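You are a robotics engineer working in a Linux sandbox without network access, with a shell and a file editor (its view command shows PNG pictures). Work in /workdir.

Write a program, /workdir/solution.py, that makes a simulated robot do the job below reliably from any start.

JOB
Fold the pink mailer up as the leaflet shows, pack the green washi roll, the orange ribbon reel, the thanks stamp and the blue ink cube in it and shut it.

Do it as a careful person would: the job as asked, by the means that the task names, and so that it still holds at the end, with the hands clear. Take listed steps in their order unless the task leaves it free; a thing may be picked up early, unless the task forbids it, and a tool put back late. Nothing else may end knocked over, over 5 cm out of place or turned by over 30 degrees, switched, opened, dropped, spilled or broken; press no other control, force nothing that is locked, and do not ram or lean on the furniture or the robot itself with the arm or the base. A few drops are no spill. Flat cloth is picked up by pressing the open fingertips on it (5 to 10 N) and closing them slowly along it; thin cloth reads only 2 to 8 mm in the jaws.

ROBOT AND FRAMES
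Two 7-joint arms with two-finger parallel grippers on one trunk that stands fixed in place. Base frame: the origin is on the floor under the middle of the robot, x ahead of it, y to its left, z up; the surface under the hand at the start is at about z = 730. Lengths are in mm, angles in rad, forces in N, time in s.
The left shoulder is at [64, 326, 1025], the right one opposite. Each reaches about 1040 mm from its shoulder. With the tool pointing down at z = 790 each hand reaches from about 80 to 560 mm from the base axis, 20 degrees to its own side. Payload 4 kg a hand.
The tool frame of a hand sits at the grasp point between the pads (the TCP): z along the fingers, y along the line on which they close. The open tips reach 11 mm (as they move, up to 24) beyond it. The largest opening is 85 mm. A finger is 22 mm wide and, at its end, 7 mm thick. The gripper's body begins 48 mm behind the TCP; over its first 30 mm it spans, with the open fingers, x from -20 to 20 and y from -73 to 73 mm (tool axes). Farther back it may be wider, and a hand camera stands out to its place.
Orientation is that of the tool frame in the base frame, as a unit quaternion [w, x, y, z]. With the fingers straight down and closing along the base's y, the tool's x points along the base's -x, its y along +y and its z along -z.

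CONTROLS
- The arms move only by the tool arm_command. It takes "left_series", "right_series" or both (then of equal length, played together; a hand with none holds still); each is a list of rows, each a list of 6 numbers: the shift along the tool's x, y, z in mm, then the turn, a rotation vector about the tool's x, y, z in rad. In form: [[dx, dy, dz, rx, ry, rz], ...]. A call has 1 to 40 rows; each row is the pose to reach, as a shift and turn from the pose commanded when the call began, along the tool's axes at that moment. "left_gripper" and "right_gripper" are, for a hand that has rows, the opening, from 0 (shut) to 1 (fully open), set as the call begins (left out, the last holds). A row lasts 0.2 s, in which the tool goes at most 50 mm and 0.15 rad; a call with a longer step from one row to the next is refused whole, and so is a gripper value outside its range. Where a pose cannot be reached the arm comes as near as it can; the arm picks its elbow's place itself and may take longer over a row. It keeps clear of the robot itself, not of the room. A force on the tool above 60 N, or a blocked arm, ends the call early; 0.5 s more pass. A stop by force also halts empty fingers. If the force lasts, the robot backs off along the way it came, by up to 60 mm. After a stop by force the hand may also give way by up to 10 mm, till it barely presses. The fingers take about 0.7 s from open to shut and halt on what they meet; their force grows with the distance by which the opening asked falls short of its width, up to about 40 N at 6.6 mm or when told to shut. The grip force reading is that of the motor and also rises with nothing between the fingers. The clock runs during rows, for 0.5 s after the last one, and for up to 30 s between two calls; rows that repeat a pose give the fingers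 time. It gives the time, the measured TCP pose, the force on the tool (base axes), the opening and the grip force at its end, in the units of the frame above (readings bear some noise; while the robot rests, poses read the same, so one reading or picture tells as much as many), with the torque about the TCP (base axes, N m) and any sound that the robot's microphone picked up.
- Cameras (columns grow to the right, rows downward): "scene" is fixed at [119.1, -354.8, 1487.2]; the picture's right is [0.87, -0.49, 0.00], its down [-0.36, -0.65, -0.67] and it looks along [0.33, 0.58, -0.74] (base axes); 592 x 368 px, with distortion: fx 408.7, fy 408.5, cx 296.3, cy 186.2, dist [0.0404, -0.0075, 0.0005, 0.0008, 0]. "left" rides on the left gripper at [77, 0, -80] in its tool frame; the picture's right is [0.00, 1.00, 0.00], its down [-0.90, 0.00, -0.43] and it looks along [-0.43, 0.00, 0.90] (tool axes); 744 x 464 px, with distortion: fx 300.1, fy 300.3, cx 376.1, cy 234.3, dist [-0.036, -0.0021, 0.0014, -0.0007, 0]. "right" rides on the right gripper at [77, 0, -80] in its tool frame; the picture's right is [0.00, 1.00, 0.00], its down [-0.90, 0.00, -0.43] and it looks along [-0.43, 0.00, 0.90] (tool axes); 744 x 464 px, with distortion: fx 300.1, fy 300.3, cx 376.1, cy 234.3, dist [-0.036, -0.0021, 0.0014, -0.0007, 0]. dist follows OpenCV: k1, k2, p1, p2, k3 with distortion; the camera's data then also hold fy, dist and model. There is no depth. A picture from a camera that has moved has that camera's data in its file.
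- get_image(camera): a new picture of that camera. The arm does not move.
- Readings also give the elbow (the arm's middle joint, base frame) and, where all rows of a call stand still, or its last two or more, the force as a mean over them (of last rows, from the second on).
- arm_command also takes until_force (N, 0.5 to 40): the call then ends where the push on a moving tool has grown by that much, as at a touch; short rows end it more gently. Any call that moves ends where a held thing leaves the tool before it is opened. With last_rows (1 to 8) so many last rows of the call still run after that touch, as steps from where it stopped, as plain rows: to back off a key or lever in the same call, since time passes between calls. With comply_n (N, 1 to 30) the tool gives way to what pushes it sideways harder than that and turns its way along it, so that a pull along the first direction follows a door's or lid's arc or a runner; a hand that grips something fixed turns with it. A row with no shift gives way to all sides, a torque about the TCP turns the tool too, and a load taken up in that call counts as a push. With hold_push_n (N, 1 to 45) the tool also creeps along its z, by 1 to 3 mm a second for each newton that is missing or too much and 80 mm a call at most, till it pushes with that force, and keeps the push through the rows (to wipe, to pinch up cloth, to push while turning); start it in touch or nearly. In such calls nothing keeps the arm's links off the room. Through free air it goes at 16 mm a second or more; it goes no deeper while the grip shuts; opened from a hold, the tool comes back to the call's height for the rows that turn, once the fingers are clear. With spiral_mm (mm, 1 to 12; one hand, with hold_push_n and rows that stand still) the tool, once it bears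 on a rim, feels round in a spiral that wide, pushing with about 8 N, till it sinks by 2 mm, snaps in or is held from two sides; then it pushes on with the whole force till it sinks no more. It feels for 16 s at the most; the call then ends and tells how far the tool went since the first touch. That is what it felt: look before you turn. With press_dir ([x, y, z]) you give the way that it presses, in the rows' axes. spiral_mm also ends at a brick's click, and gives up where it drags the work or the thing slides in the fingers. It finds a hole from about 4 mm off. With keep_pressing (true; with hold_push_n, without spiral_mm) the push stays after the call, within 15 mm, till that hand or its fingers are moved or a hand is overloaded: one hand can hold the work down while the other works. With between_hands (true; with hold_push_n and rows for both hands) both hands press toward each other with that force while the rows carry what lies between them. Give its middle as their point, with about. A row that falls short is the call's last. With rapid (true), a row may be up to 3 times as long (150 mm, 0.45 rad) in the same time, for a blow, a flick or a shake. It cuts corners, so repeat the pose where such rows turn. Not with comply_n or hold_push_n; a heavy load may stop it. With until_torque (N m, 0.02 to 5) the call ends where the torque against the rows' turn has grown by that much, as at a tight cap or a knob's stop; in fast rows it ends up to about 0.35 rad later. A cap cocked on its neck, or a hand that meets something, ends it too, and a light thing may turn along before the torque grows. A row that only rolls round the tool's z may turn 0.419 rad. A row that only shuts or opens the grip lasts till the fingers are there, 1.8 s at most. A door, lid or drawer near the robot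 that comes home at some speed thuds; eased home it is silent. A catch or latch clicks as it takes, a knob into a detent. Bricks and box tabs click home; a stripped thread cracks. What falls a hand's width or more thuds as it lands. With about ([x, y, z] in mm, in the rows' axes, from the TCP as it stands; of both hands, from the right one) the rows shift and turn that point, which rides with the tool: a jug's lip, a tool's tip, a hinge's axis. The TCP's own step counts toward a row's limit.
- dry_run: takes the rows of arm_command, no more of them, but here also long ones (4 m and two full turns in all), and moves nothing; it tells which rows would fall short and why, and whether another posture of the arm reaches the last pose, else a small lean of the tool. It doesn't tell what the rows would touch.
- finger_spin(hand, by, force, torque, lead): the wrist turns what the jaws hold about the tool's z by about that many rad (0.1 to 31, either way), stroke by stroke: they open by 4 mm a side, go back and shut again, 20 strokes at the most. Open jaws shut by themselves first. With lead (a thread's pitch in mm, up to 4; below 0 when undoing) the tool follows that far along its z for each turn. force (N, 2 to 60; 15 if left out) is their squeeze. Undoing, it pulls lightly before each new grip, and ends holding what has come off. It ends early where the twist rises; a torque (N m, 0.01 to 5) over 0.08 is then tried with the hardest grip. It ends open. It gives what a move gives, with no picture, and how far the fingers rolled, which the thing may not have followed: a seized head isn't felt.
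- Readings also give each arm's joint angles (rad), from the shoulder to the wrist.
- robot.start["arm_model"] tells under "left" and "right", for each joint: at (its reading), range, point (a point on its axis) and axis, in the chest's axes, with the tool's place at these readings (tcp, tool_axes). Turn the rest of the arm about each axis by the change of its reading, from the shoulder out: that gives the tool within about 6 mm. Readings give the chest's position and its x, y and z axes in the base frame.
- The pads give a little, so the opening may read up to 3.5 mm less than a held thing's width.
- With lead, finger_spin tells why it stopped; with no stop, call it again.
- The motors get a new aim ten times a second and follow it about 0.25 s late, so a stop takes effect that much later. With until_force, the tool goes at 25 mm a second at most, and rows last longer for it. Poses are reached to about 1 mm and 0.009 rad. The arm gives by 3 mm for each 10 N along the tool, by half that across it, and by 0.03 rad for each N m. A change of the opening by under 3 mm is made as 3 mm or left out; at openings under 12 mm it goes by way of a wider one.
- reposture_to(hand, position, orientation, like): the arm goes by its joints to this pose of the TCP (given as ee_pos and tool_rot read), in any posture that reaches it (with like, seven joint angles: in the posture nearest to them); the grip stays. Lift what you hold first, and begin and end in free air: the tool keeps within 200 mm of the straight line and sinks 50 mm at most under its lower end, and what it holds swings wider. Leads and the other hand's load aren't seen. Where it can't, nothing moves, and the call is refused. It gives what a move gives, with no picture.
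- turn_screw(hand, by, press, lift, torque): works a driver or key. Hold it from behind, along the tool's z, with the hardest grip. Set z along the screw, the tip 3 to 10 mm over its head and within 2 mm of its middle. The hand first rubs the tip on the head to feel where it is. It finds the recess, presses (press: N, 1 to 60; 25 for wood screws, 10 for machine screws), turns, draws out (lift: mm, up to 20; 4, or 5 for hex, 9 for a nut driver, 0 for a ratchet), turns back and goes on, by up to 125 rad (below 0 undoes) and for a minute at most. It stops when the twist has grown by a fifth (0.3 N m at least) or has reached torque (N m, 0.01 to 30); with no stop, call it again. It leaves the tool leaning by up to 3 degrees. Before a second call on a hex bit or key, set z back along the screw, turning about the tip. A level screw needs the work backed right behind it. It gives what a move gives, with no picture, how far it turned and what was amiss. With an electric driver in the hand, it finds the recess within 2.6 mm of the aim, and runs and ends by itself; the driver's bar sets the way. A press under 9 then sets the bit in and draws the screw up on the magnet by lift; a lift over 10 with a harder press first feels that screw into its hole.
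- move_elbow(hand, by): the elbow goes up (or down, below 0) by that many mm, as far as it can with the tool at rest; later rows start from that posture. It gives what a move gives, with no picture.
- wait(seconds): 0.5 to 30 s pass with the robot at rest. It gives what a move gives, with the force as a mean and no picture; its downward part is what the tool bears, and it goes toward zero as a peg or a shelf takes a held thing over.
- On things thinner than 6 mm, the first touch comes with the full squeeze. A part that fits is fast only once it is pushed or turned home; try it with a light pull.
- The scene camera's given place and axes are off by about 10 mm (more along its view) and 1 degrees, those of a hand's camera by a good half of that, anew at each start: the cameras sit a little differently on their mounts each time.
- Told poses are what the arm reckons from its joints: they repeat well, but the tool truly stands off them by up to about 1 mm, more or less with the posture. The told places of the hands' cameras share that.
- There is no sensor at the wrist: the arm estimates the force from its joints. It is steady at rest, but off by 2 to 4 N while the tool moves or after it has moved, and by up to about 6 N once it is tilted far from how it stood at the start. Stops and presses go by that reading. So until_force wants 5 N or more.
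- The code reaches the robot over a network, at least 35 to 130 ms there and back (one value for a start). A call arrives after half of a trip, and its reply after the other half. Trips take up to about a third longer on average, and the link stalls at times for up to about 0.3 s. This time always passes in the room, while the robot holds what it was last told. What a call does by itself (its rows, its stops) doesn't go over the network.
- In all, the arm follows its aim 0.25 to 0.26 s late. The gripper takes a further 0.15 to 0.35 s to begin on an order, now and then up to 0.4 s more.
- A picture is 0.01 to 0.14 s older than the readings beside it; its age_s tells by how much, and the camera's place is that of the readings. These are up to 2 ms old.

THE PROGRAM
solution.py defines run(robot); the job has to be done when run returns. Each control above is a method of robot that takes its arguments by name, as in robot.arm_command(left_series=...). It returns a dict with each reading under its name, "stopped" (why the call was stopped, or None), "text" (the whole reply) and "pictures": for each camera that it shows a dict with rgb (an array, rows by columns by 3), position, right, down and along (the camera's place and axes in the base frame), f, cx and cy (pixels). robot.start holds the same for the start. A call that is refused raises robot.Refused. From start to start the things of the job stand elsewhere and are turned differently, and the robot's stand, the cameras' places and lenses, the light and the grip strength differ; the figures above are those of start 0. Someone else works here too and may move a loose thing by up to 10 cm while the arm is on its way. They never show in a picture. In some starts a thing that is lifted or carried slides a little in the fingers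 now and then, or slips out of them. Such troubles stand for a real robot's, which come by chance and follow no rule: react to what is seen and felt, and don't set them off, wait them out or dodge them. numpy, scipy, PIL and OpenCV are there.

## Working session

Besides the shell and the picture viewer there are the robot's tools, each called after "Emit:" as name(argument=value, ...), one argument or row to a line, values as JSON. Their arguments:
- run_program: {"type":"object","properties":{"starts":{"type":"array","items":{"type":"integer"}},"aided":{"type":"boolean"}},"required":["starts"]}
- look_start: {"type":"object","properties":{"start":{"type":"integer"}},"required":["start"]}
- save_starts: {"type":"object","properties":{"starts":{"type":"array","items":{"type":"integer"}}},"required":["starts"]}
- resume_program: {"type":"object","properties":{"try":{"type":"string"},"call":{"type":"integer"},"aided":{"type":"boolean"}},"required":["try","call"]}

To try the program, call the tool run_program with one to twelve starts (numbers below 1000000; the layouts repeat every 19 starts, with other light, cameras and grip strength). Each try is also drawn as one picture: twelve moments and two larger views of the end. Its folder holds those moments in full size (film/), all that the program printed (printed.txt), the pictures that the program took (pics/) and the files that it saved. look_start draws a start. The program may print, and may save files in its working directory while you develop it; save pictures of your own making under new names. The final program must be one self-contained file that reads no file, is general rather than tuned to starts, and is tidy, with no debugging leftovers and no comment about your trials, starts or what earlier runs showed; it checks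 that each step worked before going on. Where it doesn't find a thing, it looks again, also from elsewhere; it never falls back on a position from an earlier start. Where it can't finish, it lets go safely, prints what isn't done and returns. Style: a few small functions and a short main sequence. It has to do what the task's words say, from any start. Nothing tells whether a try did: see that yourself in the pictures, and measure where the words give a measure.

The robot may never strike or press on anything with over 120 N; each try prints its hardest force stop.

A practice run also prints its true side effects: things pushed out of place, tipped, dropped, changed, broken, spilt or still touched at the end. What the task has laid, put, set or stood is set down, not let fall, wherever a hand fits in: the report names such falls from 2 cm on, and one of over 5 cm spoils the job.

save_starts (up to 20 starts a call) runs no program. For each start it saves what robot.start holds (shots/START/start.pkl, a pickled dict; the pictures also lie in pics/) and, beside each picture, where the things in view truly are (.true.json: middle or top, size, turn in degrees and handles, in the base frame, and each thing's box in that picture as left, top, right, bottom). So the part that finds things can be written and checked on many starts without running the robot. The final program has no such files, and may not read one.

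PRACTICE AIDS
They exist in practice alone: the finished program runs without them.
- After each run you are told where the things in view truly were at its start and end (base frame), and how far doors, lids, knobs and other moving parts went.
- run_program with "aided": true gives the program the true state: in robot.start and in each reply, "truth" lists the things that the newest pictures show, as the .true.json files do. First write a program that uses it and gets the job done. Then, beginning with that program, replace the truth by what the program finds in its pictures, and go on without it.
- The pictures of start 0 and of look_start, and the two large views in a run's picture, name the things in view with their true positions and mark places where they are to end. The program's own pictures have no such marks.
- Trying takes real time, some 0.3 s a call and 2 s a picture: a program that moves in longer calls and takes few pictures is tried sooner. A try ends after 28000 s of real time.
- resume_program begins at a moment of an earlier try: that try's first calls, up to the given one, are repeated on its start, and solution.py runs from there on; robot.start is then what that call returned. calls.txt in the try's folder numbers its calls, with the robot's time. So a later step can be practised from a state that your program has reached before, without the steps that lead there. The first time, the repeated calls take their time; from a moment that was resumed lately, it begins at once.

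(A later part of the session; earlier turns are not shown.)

```bash
cd /workdir && ls && ls src dev tmp && cat src/a_geom.py
```

```text
dev
pics
runs
shots
solution.py
src
start0
tmp
dev:
camlib.py
e1.py
geo.py
kin.py
lib0.py
lib1.py
m.sh
p.sh
st.py
st_046.py

src:
a_geom.py
b_see.py
c_things.py

tmp:
a.png
b.png
c1.py
c2.py
c3.py
g.py
k1.py
log.txt
m.png
meas.py
mont.py
ov.png
ov.py
v1.py
v2.py
v3.py
"""Folds the pink mailer, packs the four things in it and shuts it.

Lengths are in mm, angles in degrees. The mailer's own frame has u toward the lid, v to the left
and z up from the table. A hand's pose is [x, y, z of the shut fingertips, heading of its camera,
lean toward x, lean toward y].
"""
import re

import cv2
import numpy as np
from scipy.optimize import minimize
from scipy.spatial.transform import Rotation

X, Y, Z = np.eye(3)
TABLE = 730.0
TIP = 24.0
HAND = {1: 'left', -1: 'right'}
HANDS = ('left', 'right')


class Trouble(Exception):
    """A step has not worked, however often it was tried."""


class Blocked(Exception):
    """A hand has not got where it was sent, or has lost its hold."""


# ---------------------------------------------------------------- geometry

def sin(deg):
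    return np.sin(np.radians(deg))


def cos(deg):
    return np.cos(np.radians(deg))


def rot(axis, deg=1.0):
    return cv2.Rodrigues(np.asarray(axis, float) * np.radians(deg))[0]


def axes(pose):
    return rot([-pose[5], pose[4], 0]) @ rot(Z, pose[3] - 180) @ np.diag([-1.0, 1, -1])


def tool_axes(reading, hand):
    return Rotation.from_quat(np.roll(reading[hand + '_tool_rot'], -1)).as_matrix()


def tcp(pose):
    return pose[:3] - TIP * axes(pose)[:, 2]


def pose_of(point, tool, near):
    """The pose with this TCP and these tool axes whose heading is nearest to near."""
    up = -tool[:, 2]
    side = np.hypot(up[0], up[1])
    lean = up[:2] / max(side, 1e-9) * np.degrees(np.arctan2(side, up[2]))
    camera = rot([lean[1], -lean[0], 0]) @ tool[:, 0]
    heading = np.degrees(np.arctan2(camera[1], camera[0]))
    return np.r_[point + TIP * tool[:, 2], near + (heading - near + 180) % 360 - 180, lean]


def shortening(width):
    """How far the open fingertips stand back from their shut place."""
    return 57 - np.sqrt(57 ** 2 - (width / 2 - 5) ** 2) if width > 10 else 0.0


class Frame:
    """A place on the table. Called with a point in it, it gives a hand's pose."""

    def __init__(self, x, y, yaw=0.0):
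        self.origin, self.yaw, self.turn = np.array([x, y, TABLE]), yaw, rot(Z, yaw)

    def __call__(self, point, heading, lean=(0, 0), width=0, pitch=0, corner=(0, 0)):
        """pitch leans the hand toward its camera; corner picks the spot of the tips (tool x, y) that is placed."""
        place = self.origin + self.turn @ point
        tool = axes([0, 0, 0, heading + self.yaw, *(self.turn[:2, :2] @ lean)]) @ rot(Y, -pitch)
        return pose_of(place - tool @ [*corner, TIP - shortening(width)], tool, heading + self.yaw)

    def touch(self, point, push, heading, lean):
        """The pose in which the shut fingertips, pushing that way, just reach the point."""
        across, along, _ = np.abs(push @ axes([0, 0, 0, heading, *lean]))
        return self(point - push * (11 * across + 6.5 * along), heading, lean)

    def tilted(self, pose, u, z, deg):
        """The pose tilted toward the lid about the line along v through u, z."""
        turn, pivot = rot(self.turn @ Y, deg), self.origin + self.turn @ [u, 0, z]
        return pose_of(pivot + turn @ (tcp(pose) - pivot), turn @ axes(pose), pose[3])

    def local(self, point):
        return (point - self.origin) @ self.turn


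def die_cut():
    """The blank's panels: name -> parent, a point on the crease, the crease's axis, outline."""
    def whole(half):
        return half + [(u, -v) for u, v in half[::-1]]

    panels = {'base': (None, None, None, whole([(-64, 98), (64, 98)])),
              'front': ('base', (-64, 0), Y, whole([(-126.8, 95), (-64, 95)])),
              'back': ('base', (64, 0), -Y, whole([(64, 95), (127.5, 95)])),
              'lid': ('back', (127, 0), -Y, whole([(127, 88), (252, 88)])),
              'tuck': ('lid', (252, 0), -Y, whole([(252, 83), (291, 82.5), (302, 77), (308, 65)]))}
    ear = [(67, 95), (125, 95), (122.8, 130), (109, 155), (67, 155)]
    inner = whole([(168, 61), (229.5, 58), (229.5, 46), (232, 43), (232, 24), (229.5, 21)])
    wing = [(130.5, 87), (245.5, 87), (226.5, 141.5), (183, 141.5), (154, 124), (143, 114.5), (135.7, 105)]
    for s, side in HAND.items():
        for name, parent, crease, outline in (
                ('front_ear', 'front', 95, [(-u, v) for u, v in ear]),
                ('back_ear', 'back', 95, ear),
                ('outer', 'base', 98, [(-65.5, 98), (65.5, 98), (65.5, 161), (-65.5, 161)]),
                ('top', side + '_outer', 161, [(-61, 161), (61, 161), (61, 168), (-61, 168)]),
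                ('inner', side + '_top', 168, [(u, v) for v, u in inner]),
                ('wing', 'lid', 87, wing)):
            panels[f'{side}_{name}'] = (parent, (0, s * crease), s * X, [(u, s * v) for u, v in outline])
    return panels


PANELS = die_cut()


def placements(state):
    """Each panel's turn and shift in the base frame, for the mailer's place and crease angles."""
    placed = {'base': (rot(Z, state['yaw']), np.array([state['x'], state['y'], TABLE + 1.5]))}
    for name, (parent, point, axis, _) in list(PANELS.items())[1:]:
        (turn, shift), fold, crease = placed[parent], rot(axis, state[name]), np.r_[point, 0]
        placed[name] = turn @ fold, shift + turn @ (crease - fold @ crease)
    return placed


def edge_samples(outline):
    """Points along an outline and the outward normal at each."""
    corners = np.array(outline, float)
    way = np.sign(cv2.contourArea(corners.astype(np.float32), True))
    points, normals = [], []
    for a, b in zip(corners, np.roll(corners, -1, 0)):
        length = np.linalg.norm(b - a)
        for share in np.arange(3, length - 2, 5) / length:
            points.append([*(a + share * (b - a)), 0])
            normals.append(np.array([b[1] - a[1], a[0] - b[0], 0]) * way / length)
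    return np.array(points), np.array(normals)


CORNERS = {name: np.c_[panel[3], np.zeros(len(panel[3]))] for name, panel in PANELS.items()}
EDGES = {name: edge_samples(panel[3]) for name, panel in PANELS.items()}
```

```bash
cd /workdir && cat src/b_see.py src/c_things.py
```

```text
# ---------------------------------------------------------------- seeing the mailer

def mount(hand):
    """The names of the unknown shifts and turns of a hand's camera on its mount."""
    return [f'{hand}_mount_{i}' for i in range(6)]


def robot_balls(reading):
    """Balls (x, y, z, radius) that cover the grippers and forearms."""
    balls = []
    for hand in HANDS:
        tool = tool_axes(reading, hand)
        half, point = reading[hand + '_gripper_width'] / 2, np.array(reading[hand + '_ee_pos'])
        elbow = (reading[hand + '_elbow'] - point) @ tool
        chains = [[(0, s * (half + 4), 15 - shortening(2 * half), 14), (0, s * (half + 8), -15, 15), (0, s * (half + 20), -38, 17),
                   (0, s * 48, -76, 22)] for s in HAND]
        chains += [[(0, 0, -72, 28), (0, 0, -135, 54), (0, 0, -310, 54), (*elbow, 60)],
                   [(80, 0, -95, 36), (55, 35, -160, 36), (55, -35, -160, 36)]]
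        for chain in chains:
            for a, b in zip(chain, chain[1:]):
                balls += [np.r_[point + tool @ c[:3], c[3]] for c in np.linspace(a, b, 8)]
    return np.array(balls)


class View:
    """A picture from a hand's camera."""

    def __init__(self, hand, picture, reading, state):
        self.hand, self.picture = hand, picture
        self.rgb = cv2.GaussianBlur(picture['rgb'].astype(np.float32), (0, 0), 0.7)
        red, green, blue = self.rgb.transpose(2, 0, 1)
        self.magenta = (red + blue) / 2 - green
        redder, bluer = np.log((red + 12) / (green + 12)), np.log((blue + 12) / (green + 12))
        self.pink = np.minimum.reduce([(redder + bluer) / 2, redder + .05, bluer + .17])
        position, turn = self.camera(state)
        rows, columns = np.mgrid[1.5:red.shape[0]:4, 1.5:red.shape[1]:4]
        rays = np.dstack([(columns - picture['cx']) / picture['f'], (rows - picture['cy']) / picture['fy']])
        rays = np.dstack([rays * (1 - picture['dist'][0] * np.sum(rays ** 2, 2, keepdims=True)), np.ones(rows.shape)])
        balls = robot_balls(reading)
        centres = (balls[:, :3] - position) @ turn
        gap = np.sum(centres ** 2, 1) - balls[:, 3] ** 2
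        hidden = rays @ centres[gap > 3000].T > np.linalg.norm(rays, axis=2, keepdims=True) * np.sqrt(gap[gap > 3000])
        self.free = cv2.resize(np.uint8(~hidden.any(2)), red.shape[::-1], interpolation=cv2.INTER_NEAREST)
        self.against = (np.clip((0.125 - self.pink) / 0.04, -1, 1) * self.free)[::2, ::2].copy()

    def camera(self, state):
        told = np.array([self.picture[k] for k in ('right', 'down', 'along')]).T
        error = np.array([state[k] for k in mount(self.hand)])
        return self.picture['position'] + told @ error[:3], told @ rot(error[3:])

    def project(self, points, state):
        position, turn = self.camera(state)
        seen = (points - position) @ turn
        x, y = (np.clip(seen[..., i] / np.maximum(seen[..., 2], 10), -2.2, 2.2) for i in (0, 1))
        c, r2 = self.picture, x * x + y * y
        k1, k2, p1, p2, _ = c['dist']
        gain = 1 + k1 * np.minimum(r2, 3) + k2 * np.minimum(r2, 3) ** 2
        return np.stack([c['cx'] + c['f'] * (x * gain + 2 * p1 * x * y + p2 * (r2 + 2 * x * x)),
                         c['cy'] + c['fy'] * (y * gain + 2 * p2 * x * y + p1 * (r2 + 2 * y * y))], -1)

    def from_above(self, state, xs, ys, z):
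        """The picture laid onto a level grid, and which of the grid's points it shows."""
        pixels = self.project(np.dstack([*np.meshgrid(xs, ys), np.full((len(ys), len(xs)), z)]), state).astype(np.float32)
        return (cv2.remap(self.rgb, pixels, None, cv2.INTER_LINEAR, borderMode=cv2.BORDER_REPLICATE),
                cv2.remap(self.free, pixels, None, cv2.INTER_NEAREST))

    def silhouette(self, state, placed, shrink=1):
        mask = np.zeros(self.free[::shrink, ::shrink].shape, np.uint8)
        corners = [CORNERS[name] @ turn.T + shift for name, (turn, shift) in placed.items()]
        drawn = np.round(self.project(np.vstack(corners), state) * 8 / shrink).astype(np.int32)
        for polygon in np.split(drawn, np.cumsum([len(c) for c in corners])[:-1]):
            cv2.fillPoly(mask, [polygon], 1, shift=3)
        return mask

    def edges(self, state, reach):
        """Where the picture shows the silhouette's edges: panel -> points, pixels, the pixels' normals."""
        placed, found = placements(state), {}
        inside = cv2.morphologyEx(self.silhouette(state, placed), cv2.MORPH_CLOSE, np.ones((5, 5), np.uint8))
        offsets = np.arange(-reach - 3, reach + 3.1, 0.5)
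        step = np.r_[np.ones(4), 0.5, 0, -0.5, -np.ones(4)] / 4.5
        for name, (turn, shift) in placed.items():
            face = 1.5 * Z * np.sign((self.camera(state)[0] - shift) @ turn[:, 2])
            points, normals = EDGES[name][0] + face, EDGES[name][1]
            at, out, along = (self.project((points + d) @ turn.T + shift, state) for d in (0, normals, np.cross(normals, Z)))
            normal = (along - at)[:, ::-1] * [1, -1]
            normal *= (np.sign(np.sum(normal * (out - at), 1)) / (np.linalg.norm(normal, axis=1) + 1e-9))[:, None]
            lines = (at[:, None] + offsets[:, None] * normal[:, None]).astype(np.float32)
            covered, free, pink, magenta = (cv2.remap(m, lines, None, cv2.INTER_LINEAR)
                                            for m in (inside, self.free, self.pink, self.magenta))
            drop, sharp = (cv2.filter2D(m, -1, step[None]) for m in (pink, magenta))
            best = np.argmax((np.minimum(drop, .15) * np.maximum(sharp, 0) ** .5 * (1 - .4 * (offsets / reach) ** 2))[:, 6:-6], 1) + 6
            rows = np.arange(len(best))
            weight = np.maximum(sharp - .6 * sharp[rows, best, None], 0) * (np.abs(offsets - offsets[best, None]) <= 2) + 1e-9
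            good = (free.all(1) & ~covered[:, (offsets >= 3) & (offsets <= 6)].any(1) & covered[:, offsets == -3][:, 0].astype(bool)
                    & (drop[rows, best] > .04) & (pink[rows, best - 5] > .11))
            found[name] = points[good], (at + (weight @ offsets / weight.sum(1))[:, None] * normal)[good], normal[good]
        return found

    def misses(self, state, found):
        placed = placements(state)
        points = np.vstack([found[name][0] @ turn.T + shift for name, (turn, shift) in placed.items()])
        pixels, normals = (np.vstack([found[name][i] for name in placed]) for i in (1, 2))
        return np.sum((self.project(points, state) - pixels) * normals, 1)


def search(state, views, spread, choices):
    """Tries values for one unknown after the other and keeps those that best cover the pink in the pictures."""
    expected = dict(state)

    def cost(trial, name):
        placed = placements(trial)
        return (sum(cv2.sumElems(v.against * v.silhouette(trial, placed, 2))[0] for v in views)
                + 30 * np.log1p(((trial[name] - expected[name]) / spread[name]) ** 2))

    for _ in range(6):
        before = dict(state)
        for name, steps in choices.items():
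            values = [a for a in state[name] + steps if name not in PANELS or -25 <= a <= 150] or [state[name]]
            state[name] = min(values, key=lambda a: cost({**state, name: a}, name))
        if state == before:
            break


def refine(state, views, spread, expected):
    """Fits the unknowns to the silhouette's edges. Returns how many edge points agree."""
    names = list(spread)
    scale = np.array([spread[n] for n in names], float)
    for reach in (9, 7, 5, 4, 3, 3):
        found = [v.edges(state, reach) for v in views]

        def misses(trial):
            return np.concatenate([v.misses(trial, f) for v, f in zip(views, found)])

        slope = np.array([misses({**state, n: state[n] + .02 * spread[n]}) for n in names]).T
        slope = (slope - misses(state)[:, None]) / .02
        for _ in range(3):
            miss = misses(state)
            weighted = slope.T * .25 / (1 + (miss / (reach / 3)) ** 2)
            off = np.array([state[n] - expected[n] for n in names]) / scale
            hold = 1 / (1 + (off / 2) ** 2)
            change = np.linalg.solve(weighted @ slope + np.diag(hold), -weighted @ miss - hold * off)
            state.update({n: state[n] + d for n, d in zip(names, change * scale)})
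    return int(np.sum(np.abs(misses(state)) < 1.2))


# ---------------------------------------------------------------- seeing the things

class Thing:
    """A thing to pack: its top face, the colour that marks it, how it is gripped and where it goes."""

    def __init__(self, name, half, repeat, colour, grip, offset, slot):
        self.name, self.half, self.repeat, self.colour = name, np.array(half, float), repeat, np.float32(colour)
        self.grip, self.offset, self.slot = grip, offset, slot

    def depth(self, x, y, yaw):
        """How far points lie inside the top face's rim, and along which of its four sides."""
        a, b = x * cos(yaw) + y * sin(yaw), y * cos(yaw) - x * sin(yaw)
        along, across = self.half[0] - np.abs(a), self.half[1] - np.abs(b)
        side = np.where(along < across, a > 0, 2 + (b > 0))
        return (np.minimum(along, across) if self.repeat else self.half[0] - np.hypot(x, y)), side


THINGS = [Thing('blue ink cube', (20, 20), 90, (-.6, -.4, 1), 40, 0, (30, 28)),
          Thing('thanks stamp', (25, 17), 180, (-.5, 1.5, 0), 34, 0, (29, -32)),
          Thing('green washi roll', (24, 24), 0, (-.5, 1, -.5), 13, 17.5, (-27, 47)),
          Thing('orange ribbon reel', (22.5, 22.5), 0, (1, 0, -1), 50, 0, (-27, -22))]


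def find_thing(thing, view, state, middle, reach):
    """The thing's x, y and turn within reach of the middle, or None."""
    xs, ys = (np.arange(c - r - 36, c + r + 36, 2.0) for c, r in zip(middle, np.broadcast_to(reach, 2)))
    rgb, shown = view.from_above(state, xs, ys, TABLE + 21.5)
    mark = np.log(rgb + 12) @ thing.colour
    x, y = np.mgrid[-34:35:2, -34:35:2][::-1]
    best = (0.12, None)
    for yaw in np.arange(0, thing.repeat or 1, 10):
        depth, side = thing.depth(x, y, yaw)

        def mean(values, where):
            return cv2.filter2D(values, -1, np.float32(where) / where.sum())

        score = np.min([mean(mark, (side == k) & (depth > 1) & (depth < 7)) - mean(mark, (side == k) & (depth < -1) & (depth > -7))
                        for k in range(4)], 0) * (mean(np.float32(shown), depth > -4) > .9)
        row, column = np.unravel_index(np.argmax(score[17:-17, 17:-17]), np.subtract(score.shape, 34))
        if score[row + 17, column + 17] > best[0]:
            best = score[row + 17, column + 17], (xs[column + 17], ys[row + 17], yaw)
    return best[1] and sharpen(thing, view, state, np.array(best[1]))


def sharpen(thing, view, state, place):
    """Moves the outline of the thing's top face onto the edges in the picture."""
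    steps = np.arange(-40, 40.1, 0.8)
    rgb, _ = view.from_above(state, place[0] + steps, place[1] + steps, TABLE + 21.5)
    slope = np.gradient(rgb @ thing.colour)[::-1]
    toward = view.camera(state)[0] - [*place[:2], TABLE]
    x, y = np.meshgrid(steps, steps)

    def fit(change):
        depth, _ = thing.depth(x - change[0], y - change[1], place[2] + change[2])
        inward = np.gradient(depth / 0.8)[::-1]
        facing = np.clip(1 + 3 * (inward[0] * toward[0] + inward[1] * toward[1]) / toward[2], .25, 1)
        return -np.sum(np.exp(-depth ** 2 / 3) * facing * (slope[0] * inward[0] + slope[1] * inward[1]))

    return place + minimize(fit, np.zeros(3), method='Nelder-Mead',
                            options={'initial_simplex': np.r_[[[0, 0, 0]], np.diag([2, 2, 5])], 'xatol': .1, 'fatol': 5}).x
```

```bash
cd /workdir && cat dev/lib1.py
```

```text
import numpy as np, cv2, pickle
from scipy.spatial.transform import Rotation as Rot
np.set_printoptions(precision=1, suppress=True, linewidth=200)
X, Y, Z = np.eye(3)
TIP = 24.0
HANDS = ('left', 'right')
DOWN = np.diag([-1.0, 1, -1])
def rot(axis, deg): return Rot.from_rotvec(np.array(axis, float) * np.radians(deg)).as_matrix()
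def sin(d): return np.sin(np.radians(d))
def cos(d): return np.cos(np.radians(d))
def axes(pose):
    """pose = tip x, y, z, camera heading, lean toward x, lean toward y (deg)"""
    return rot([-pose[5], pose[4], 0], 1) @ rot(Z, pose[3] - 180) @ DOWN
def tcp(pose): return pose[:3] - TIP * axes(pose)[:, 2]
def pose_of(p, R, near):
    up = -R[:, 2]; s = np.hypot(up[0], up[1])
    lean = up[:2] / max(s, 1e-9) * np.degrees(np.arctan2(s, up[2]))
    cam = rot([-lean[1], lean[0], 0], -1) @ R[:, 0]
    head = np.degrees(np.arctan2(cam[1], cam[0]))
    return np.r_[p + TIP * R[:, 2], near + (head - near + 180) % 360 - 180, lean]
class Box:
    def __init__(s, x, y, yaw): s.o = np.array([x, y, 730.]); s.yaw = yaw; s.R = rot(Z, yaw)
    def __call__(s, p, head, lean=(0, 0), off=(0, 0, 0), pitch=0):
        pose = np.r_[s.o + s.R @ np.array(p, float), head + s.yaw, s.R[:2, :2] @ np.array(lean, float)]
        R = axes(pose) @ rot(Y, -pitch); pose = pose_of(pose[:3] - TIP * R[:, 2], R, pose[3])
        pose[:3] -= axes(pose) @ np.array(off, float)
        return pose
    def touch(s, p, push, head, lean=(0, 0)):
        """pose in which the shut fingertips reach the plane through p that faces the push"""
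        push = np.array(push, float); x, y, _ = np.abs(push @ axes([0, 0, 0, head, *lean]))
        return s(np.array(p, float) - push * (11 * x + 6.5 * y), head, lean)
    def turned(s, pose, point, axis, deg):
        Q = rot(s.R @ axis, deg); c = s.o + s.R @ np.array(point, float)
        return pose_of(c + Q @ (tcp(pose) - c), Q @ axes(pose), pose[3])
    def inv(s, p): return s.R.T @ (np.array(p, float) - s.o)
class Bot:
    def __init__(s, robot):
        s.r = robot; s.last = robot.start; s.cmd = {}; s.unsure = set()
        for h in HANDS:
            s.cmd[h] = np.array([0, 0, 0, (90 - 50 * s.last[h + '_joint angles'][6] if h == 'left' else 40 + 50 * s.last[h + '_joint angles'][6]), 0, 0]); s.sync(h)
    def read(s, h):
        w, x, y, z = s.last[h + '_tool_rot']
        return pose_of(np.array(s.last[h + '_ee_pos'], float), Rot.from_quat([x, y, z, w]).as_matrix(), s.cmd[h][3])
    def sync(s, h, loaded=False):
        s.cmd[h] = s.read(h)
        if loaded: s.cmd[h][:3] -= s.force(h) / [2, 2, 3]
    def force(s, h): return np.array(s.last[h + '_ft_force'], float)
    def posture(s, h, pose, like):
        x, y, z, w = Rot.from_matrix(axes(pose)).as_quat()
        s.last = s.r.reposture_to(hand=h, position=tcp(pose).tolist(), orientation=[w, x, y, z], like=like)
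        s.cmd[h] = pose; s.sync(h)
    def move(s, step=40, astep=7.5, hold=0, **kw):
        way = {h: np.atleast_2d(np.array(kw.pop(h), float)) for h in HANDS if h in kw}
        rows = {h: [s.cmd[h]] for h in way}
        for k in range(max(len(w) for w in way.values())):
            ends = {h: (rows[h][-1], w[min(k, len(w) - 1)]) for h, w in way.items()}
            n = 1
            for a, b in ends.values():
                turn = np.linalg.norm(b[4:] - a[4:]); roll = abs(b[3] - a[3])
                n = max(n, (np.linalg.norm(b[:3] - a[:3]) + .42 * turn) / step, np.hypot(turn, roll) / astep)
            n = int(np.ceil(n - 1e-6))
            for h, (a, b) in ends.items(): rows[h] += [a + (b - a) * i / n for i in range(1, n + 1)]
        for h in way: rows[h] = rows[h][1:] + [rows[h][-1]] * hold
        i0 = -40
        while (i0 := i0 + 40) < len(next(iter(rows.values()))):
            a = dict(kw)
            for h in way:
                p0, R0 = tcp(s.cmd[h]), axes(s.cmd[h])
                a[h + '_series'] = [np.r_[R0.T @ (tcp(q) - p0), Rot.from_matrix(R0.T @ axes(q)).as_rotvec()].tolist() for q in rows[h][i0:i0 + 40]]
                if 'press_dir' in kw: a['press_dir'] = (R0.T @ kw['press_dir']).tolist()
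            s.last = s.r.arm_command(**a)
            for h in way: s.cmd[h] = rows[h][i0:i0 + 40][-1]
            extra = [l for l in s.last['text'].split('\n') if not l.startswith(('left_', 'right_', 'chest', 'clock', 'stops so far')) and 'joints allow' not in l]
            if extra: print('  TEXT', extra)
            if s.last['stopped'] or 'out of reach' in s.last['text']:
                print('STOPPED', s.last['stopped'])
                for h in (HANDS if 'measured one' in s.last['text'] else way): s.sync(h, 'measured one' not in s.last['text']); s.unsure.add(h)
                if 'held thing left' in str(s.last['stopped']):
                    k = i0 + int(s.last['stopped'].split()[3]) - 1
                    return s.move(step, astep, **{h: rows[h][k:] for h in way}, **kw)
                return False
        for h in way:
            if 'hold_push_n' in kw: s.sync(h, True); s.unsure.add(h)
            elif np.linalg.norm(s.force(h)) < 5 and s.read(h)[2] > (730 if h in s.unsure else 800) and np.linalg.norm(s.read(h)[:3] - s.cmd[h][:3]) > (0 if h in s.unsure else 3.5): s.sync(h); s.unsure.discard(h)
        return True
    def shift(s, h, d): return s.cmd[h] + np.r_[d, 0, 0, 0]
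    def pic(s, c, name=None):
        r = s.r.get_image(camera=c); p = r['pictures'][c]
        if 'truth' in r: s.last['truth'] = r['truth']
        if name:
            cv2.imwrite(name + '.png', p['rgb'][..., ::-1]); pickle.dump(r, open(name + '.pkl', 'wb'))
        return r
_T = {}
def truth(r): _T.update({t['name'].replace('pink mailer ', ''): t for t in r.get('truth', [])}); return _T
def getbox(b):
    T = truth(b.last); m = T['pink mailer']; return Box(m['centre'][0], m['centre'][1], m['yaw'] + 90)
SH = {'front wall': 'F', 'back wall': 'B', 'lid': 'lid', 'tuck flap': 'tuck', 'left front ear': 'LFe', 'left back ear': 'LBe', 'right front ear': 'RFe', 'right back ear': 'RBe', 'left outer wall': 'Lo', 'left wall top': 'Lt', 'left inner wall': 'Li', 'right outer wall': 'Ro', 'right wall top': 'Rt', 'right inner wall': 'Ri', 'left lid wing': 'Lw', 'right lid wing': 'Rw'}
def ang(b, k): return truth(b.last).get([n for n in SH if SH[n] == k][0], {'now': {'B': 89, 'lid': 6}.get(k)})['now']
_prev = {}
def rep(b, B, tag='', hands=HANDS, joints=False):
    f = lambda v: ','.join(f'{x:.0f}' for x in v)
    r = b.last; t = truth(r); s = f"[{tag}] t={r['clock']:.0f} "
    for h in hands:
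        q = b.read(h)
        s += f"{h[0]}:({f(B.inv(q[:3]))}) e({f(B.R.T @ (q[:3] - b.cmd[h][:3]))}) F({f(B.R.T @ b.force(h))}) "
        if r[h + '_gripper_width'] > 2: s += f"w{r[h + '_gripper_width']:.0f} "
        if joints: s += f"q{np.array(r[h + '_joint angles'])} el({f(r[h + '_elbow'])}) "
    if 'pink mailer' in t: m = t['pink mailer']; s += f"| box({f(B.inv(m['centre']))}) y{m['yaw'] + 90 - B.yaw:.0f} t{m['tilt']} "
    for n in SH:
        if n in t and abs(t[n]['now'] - _prev.get(n, 0)) > 0.7: s += f"{SH[n]}={t[n]['now']:.0f} "; _prev[n] = t[n]['now']
    print(s)
_log = open('log.txt', 'w')
def print(*a):
    _log.write(' '.join(str(x) for x in a) + '\n'); _log.flush()
def press(b, h, n=25, back=0.6):
    """hold the blank down; the push is turned a little toward the leaning hand so that it does not shove"""
    lean = b.cmd[h][4:] * back
    b.move(**{h: b.cmd[h]}, hold=5, hold_push_n=n, keep_pressing=True, press_dir=rot([lean[1], -lean[0], 0], 1) @ -Z)
def release(b, h, up=30):
    b.move(**{h: b.shift(h, up * Z)})
def short(w):
    """how far the tips fall short of their shut place at an opening"""
    return 57 * (1 - np.sqrt(1 - ((w / 2 - 5) / 57) ** 2)) - .2
```

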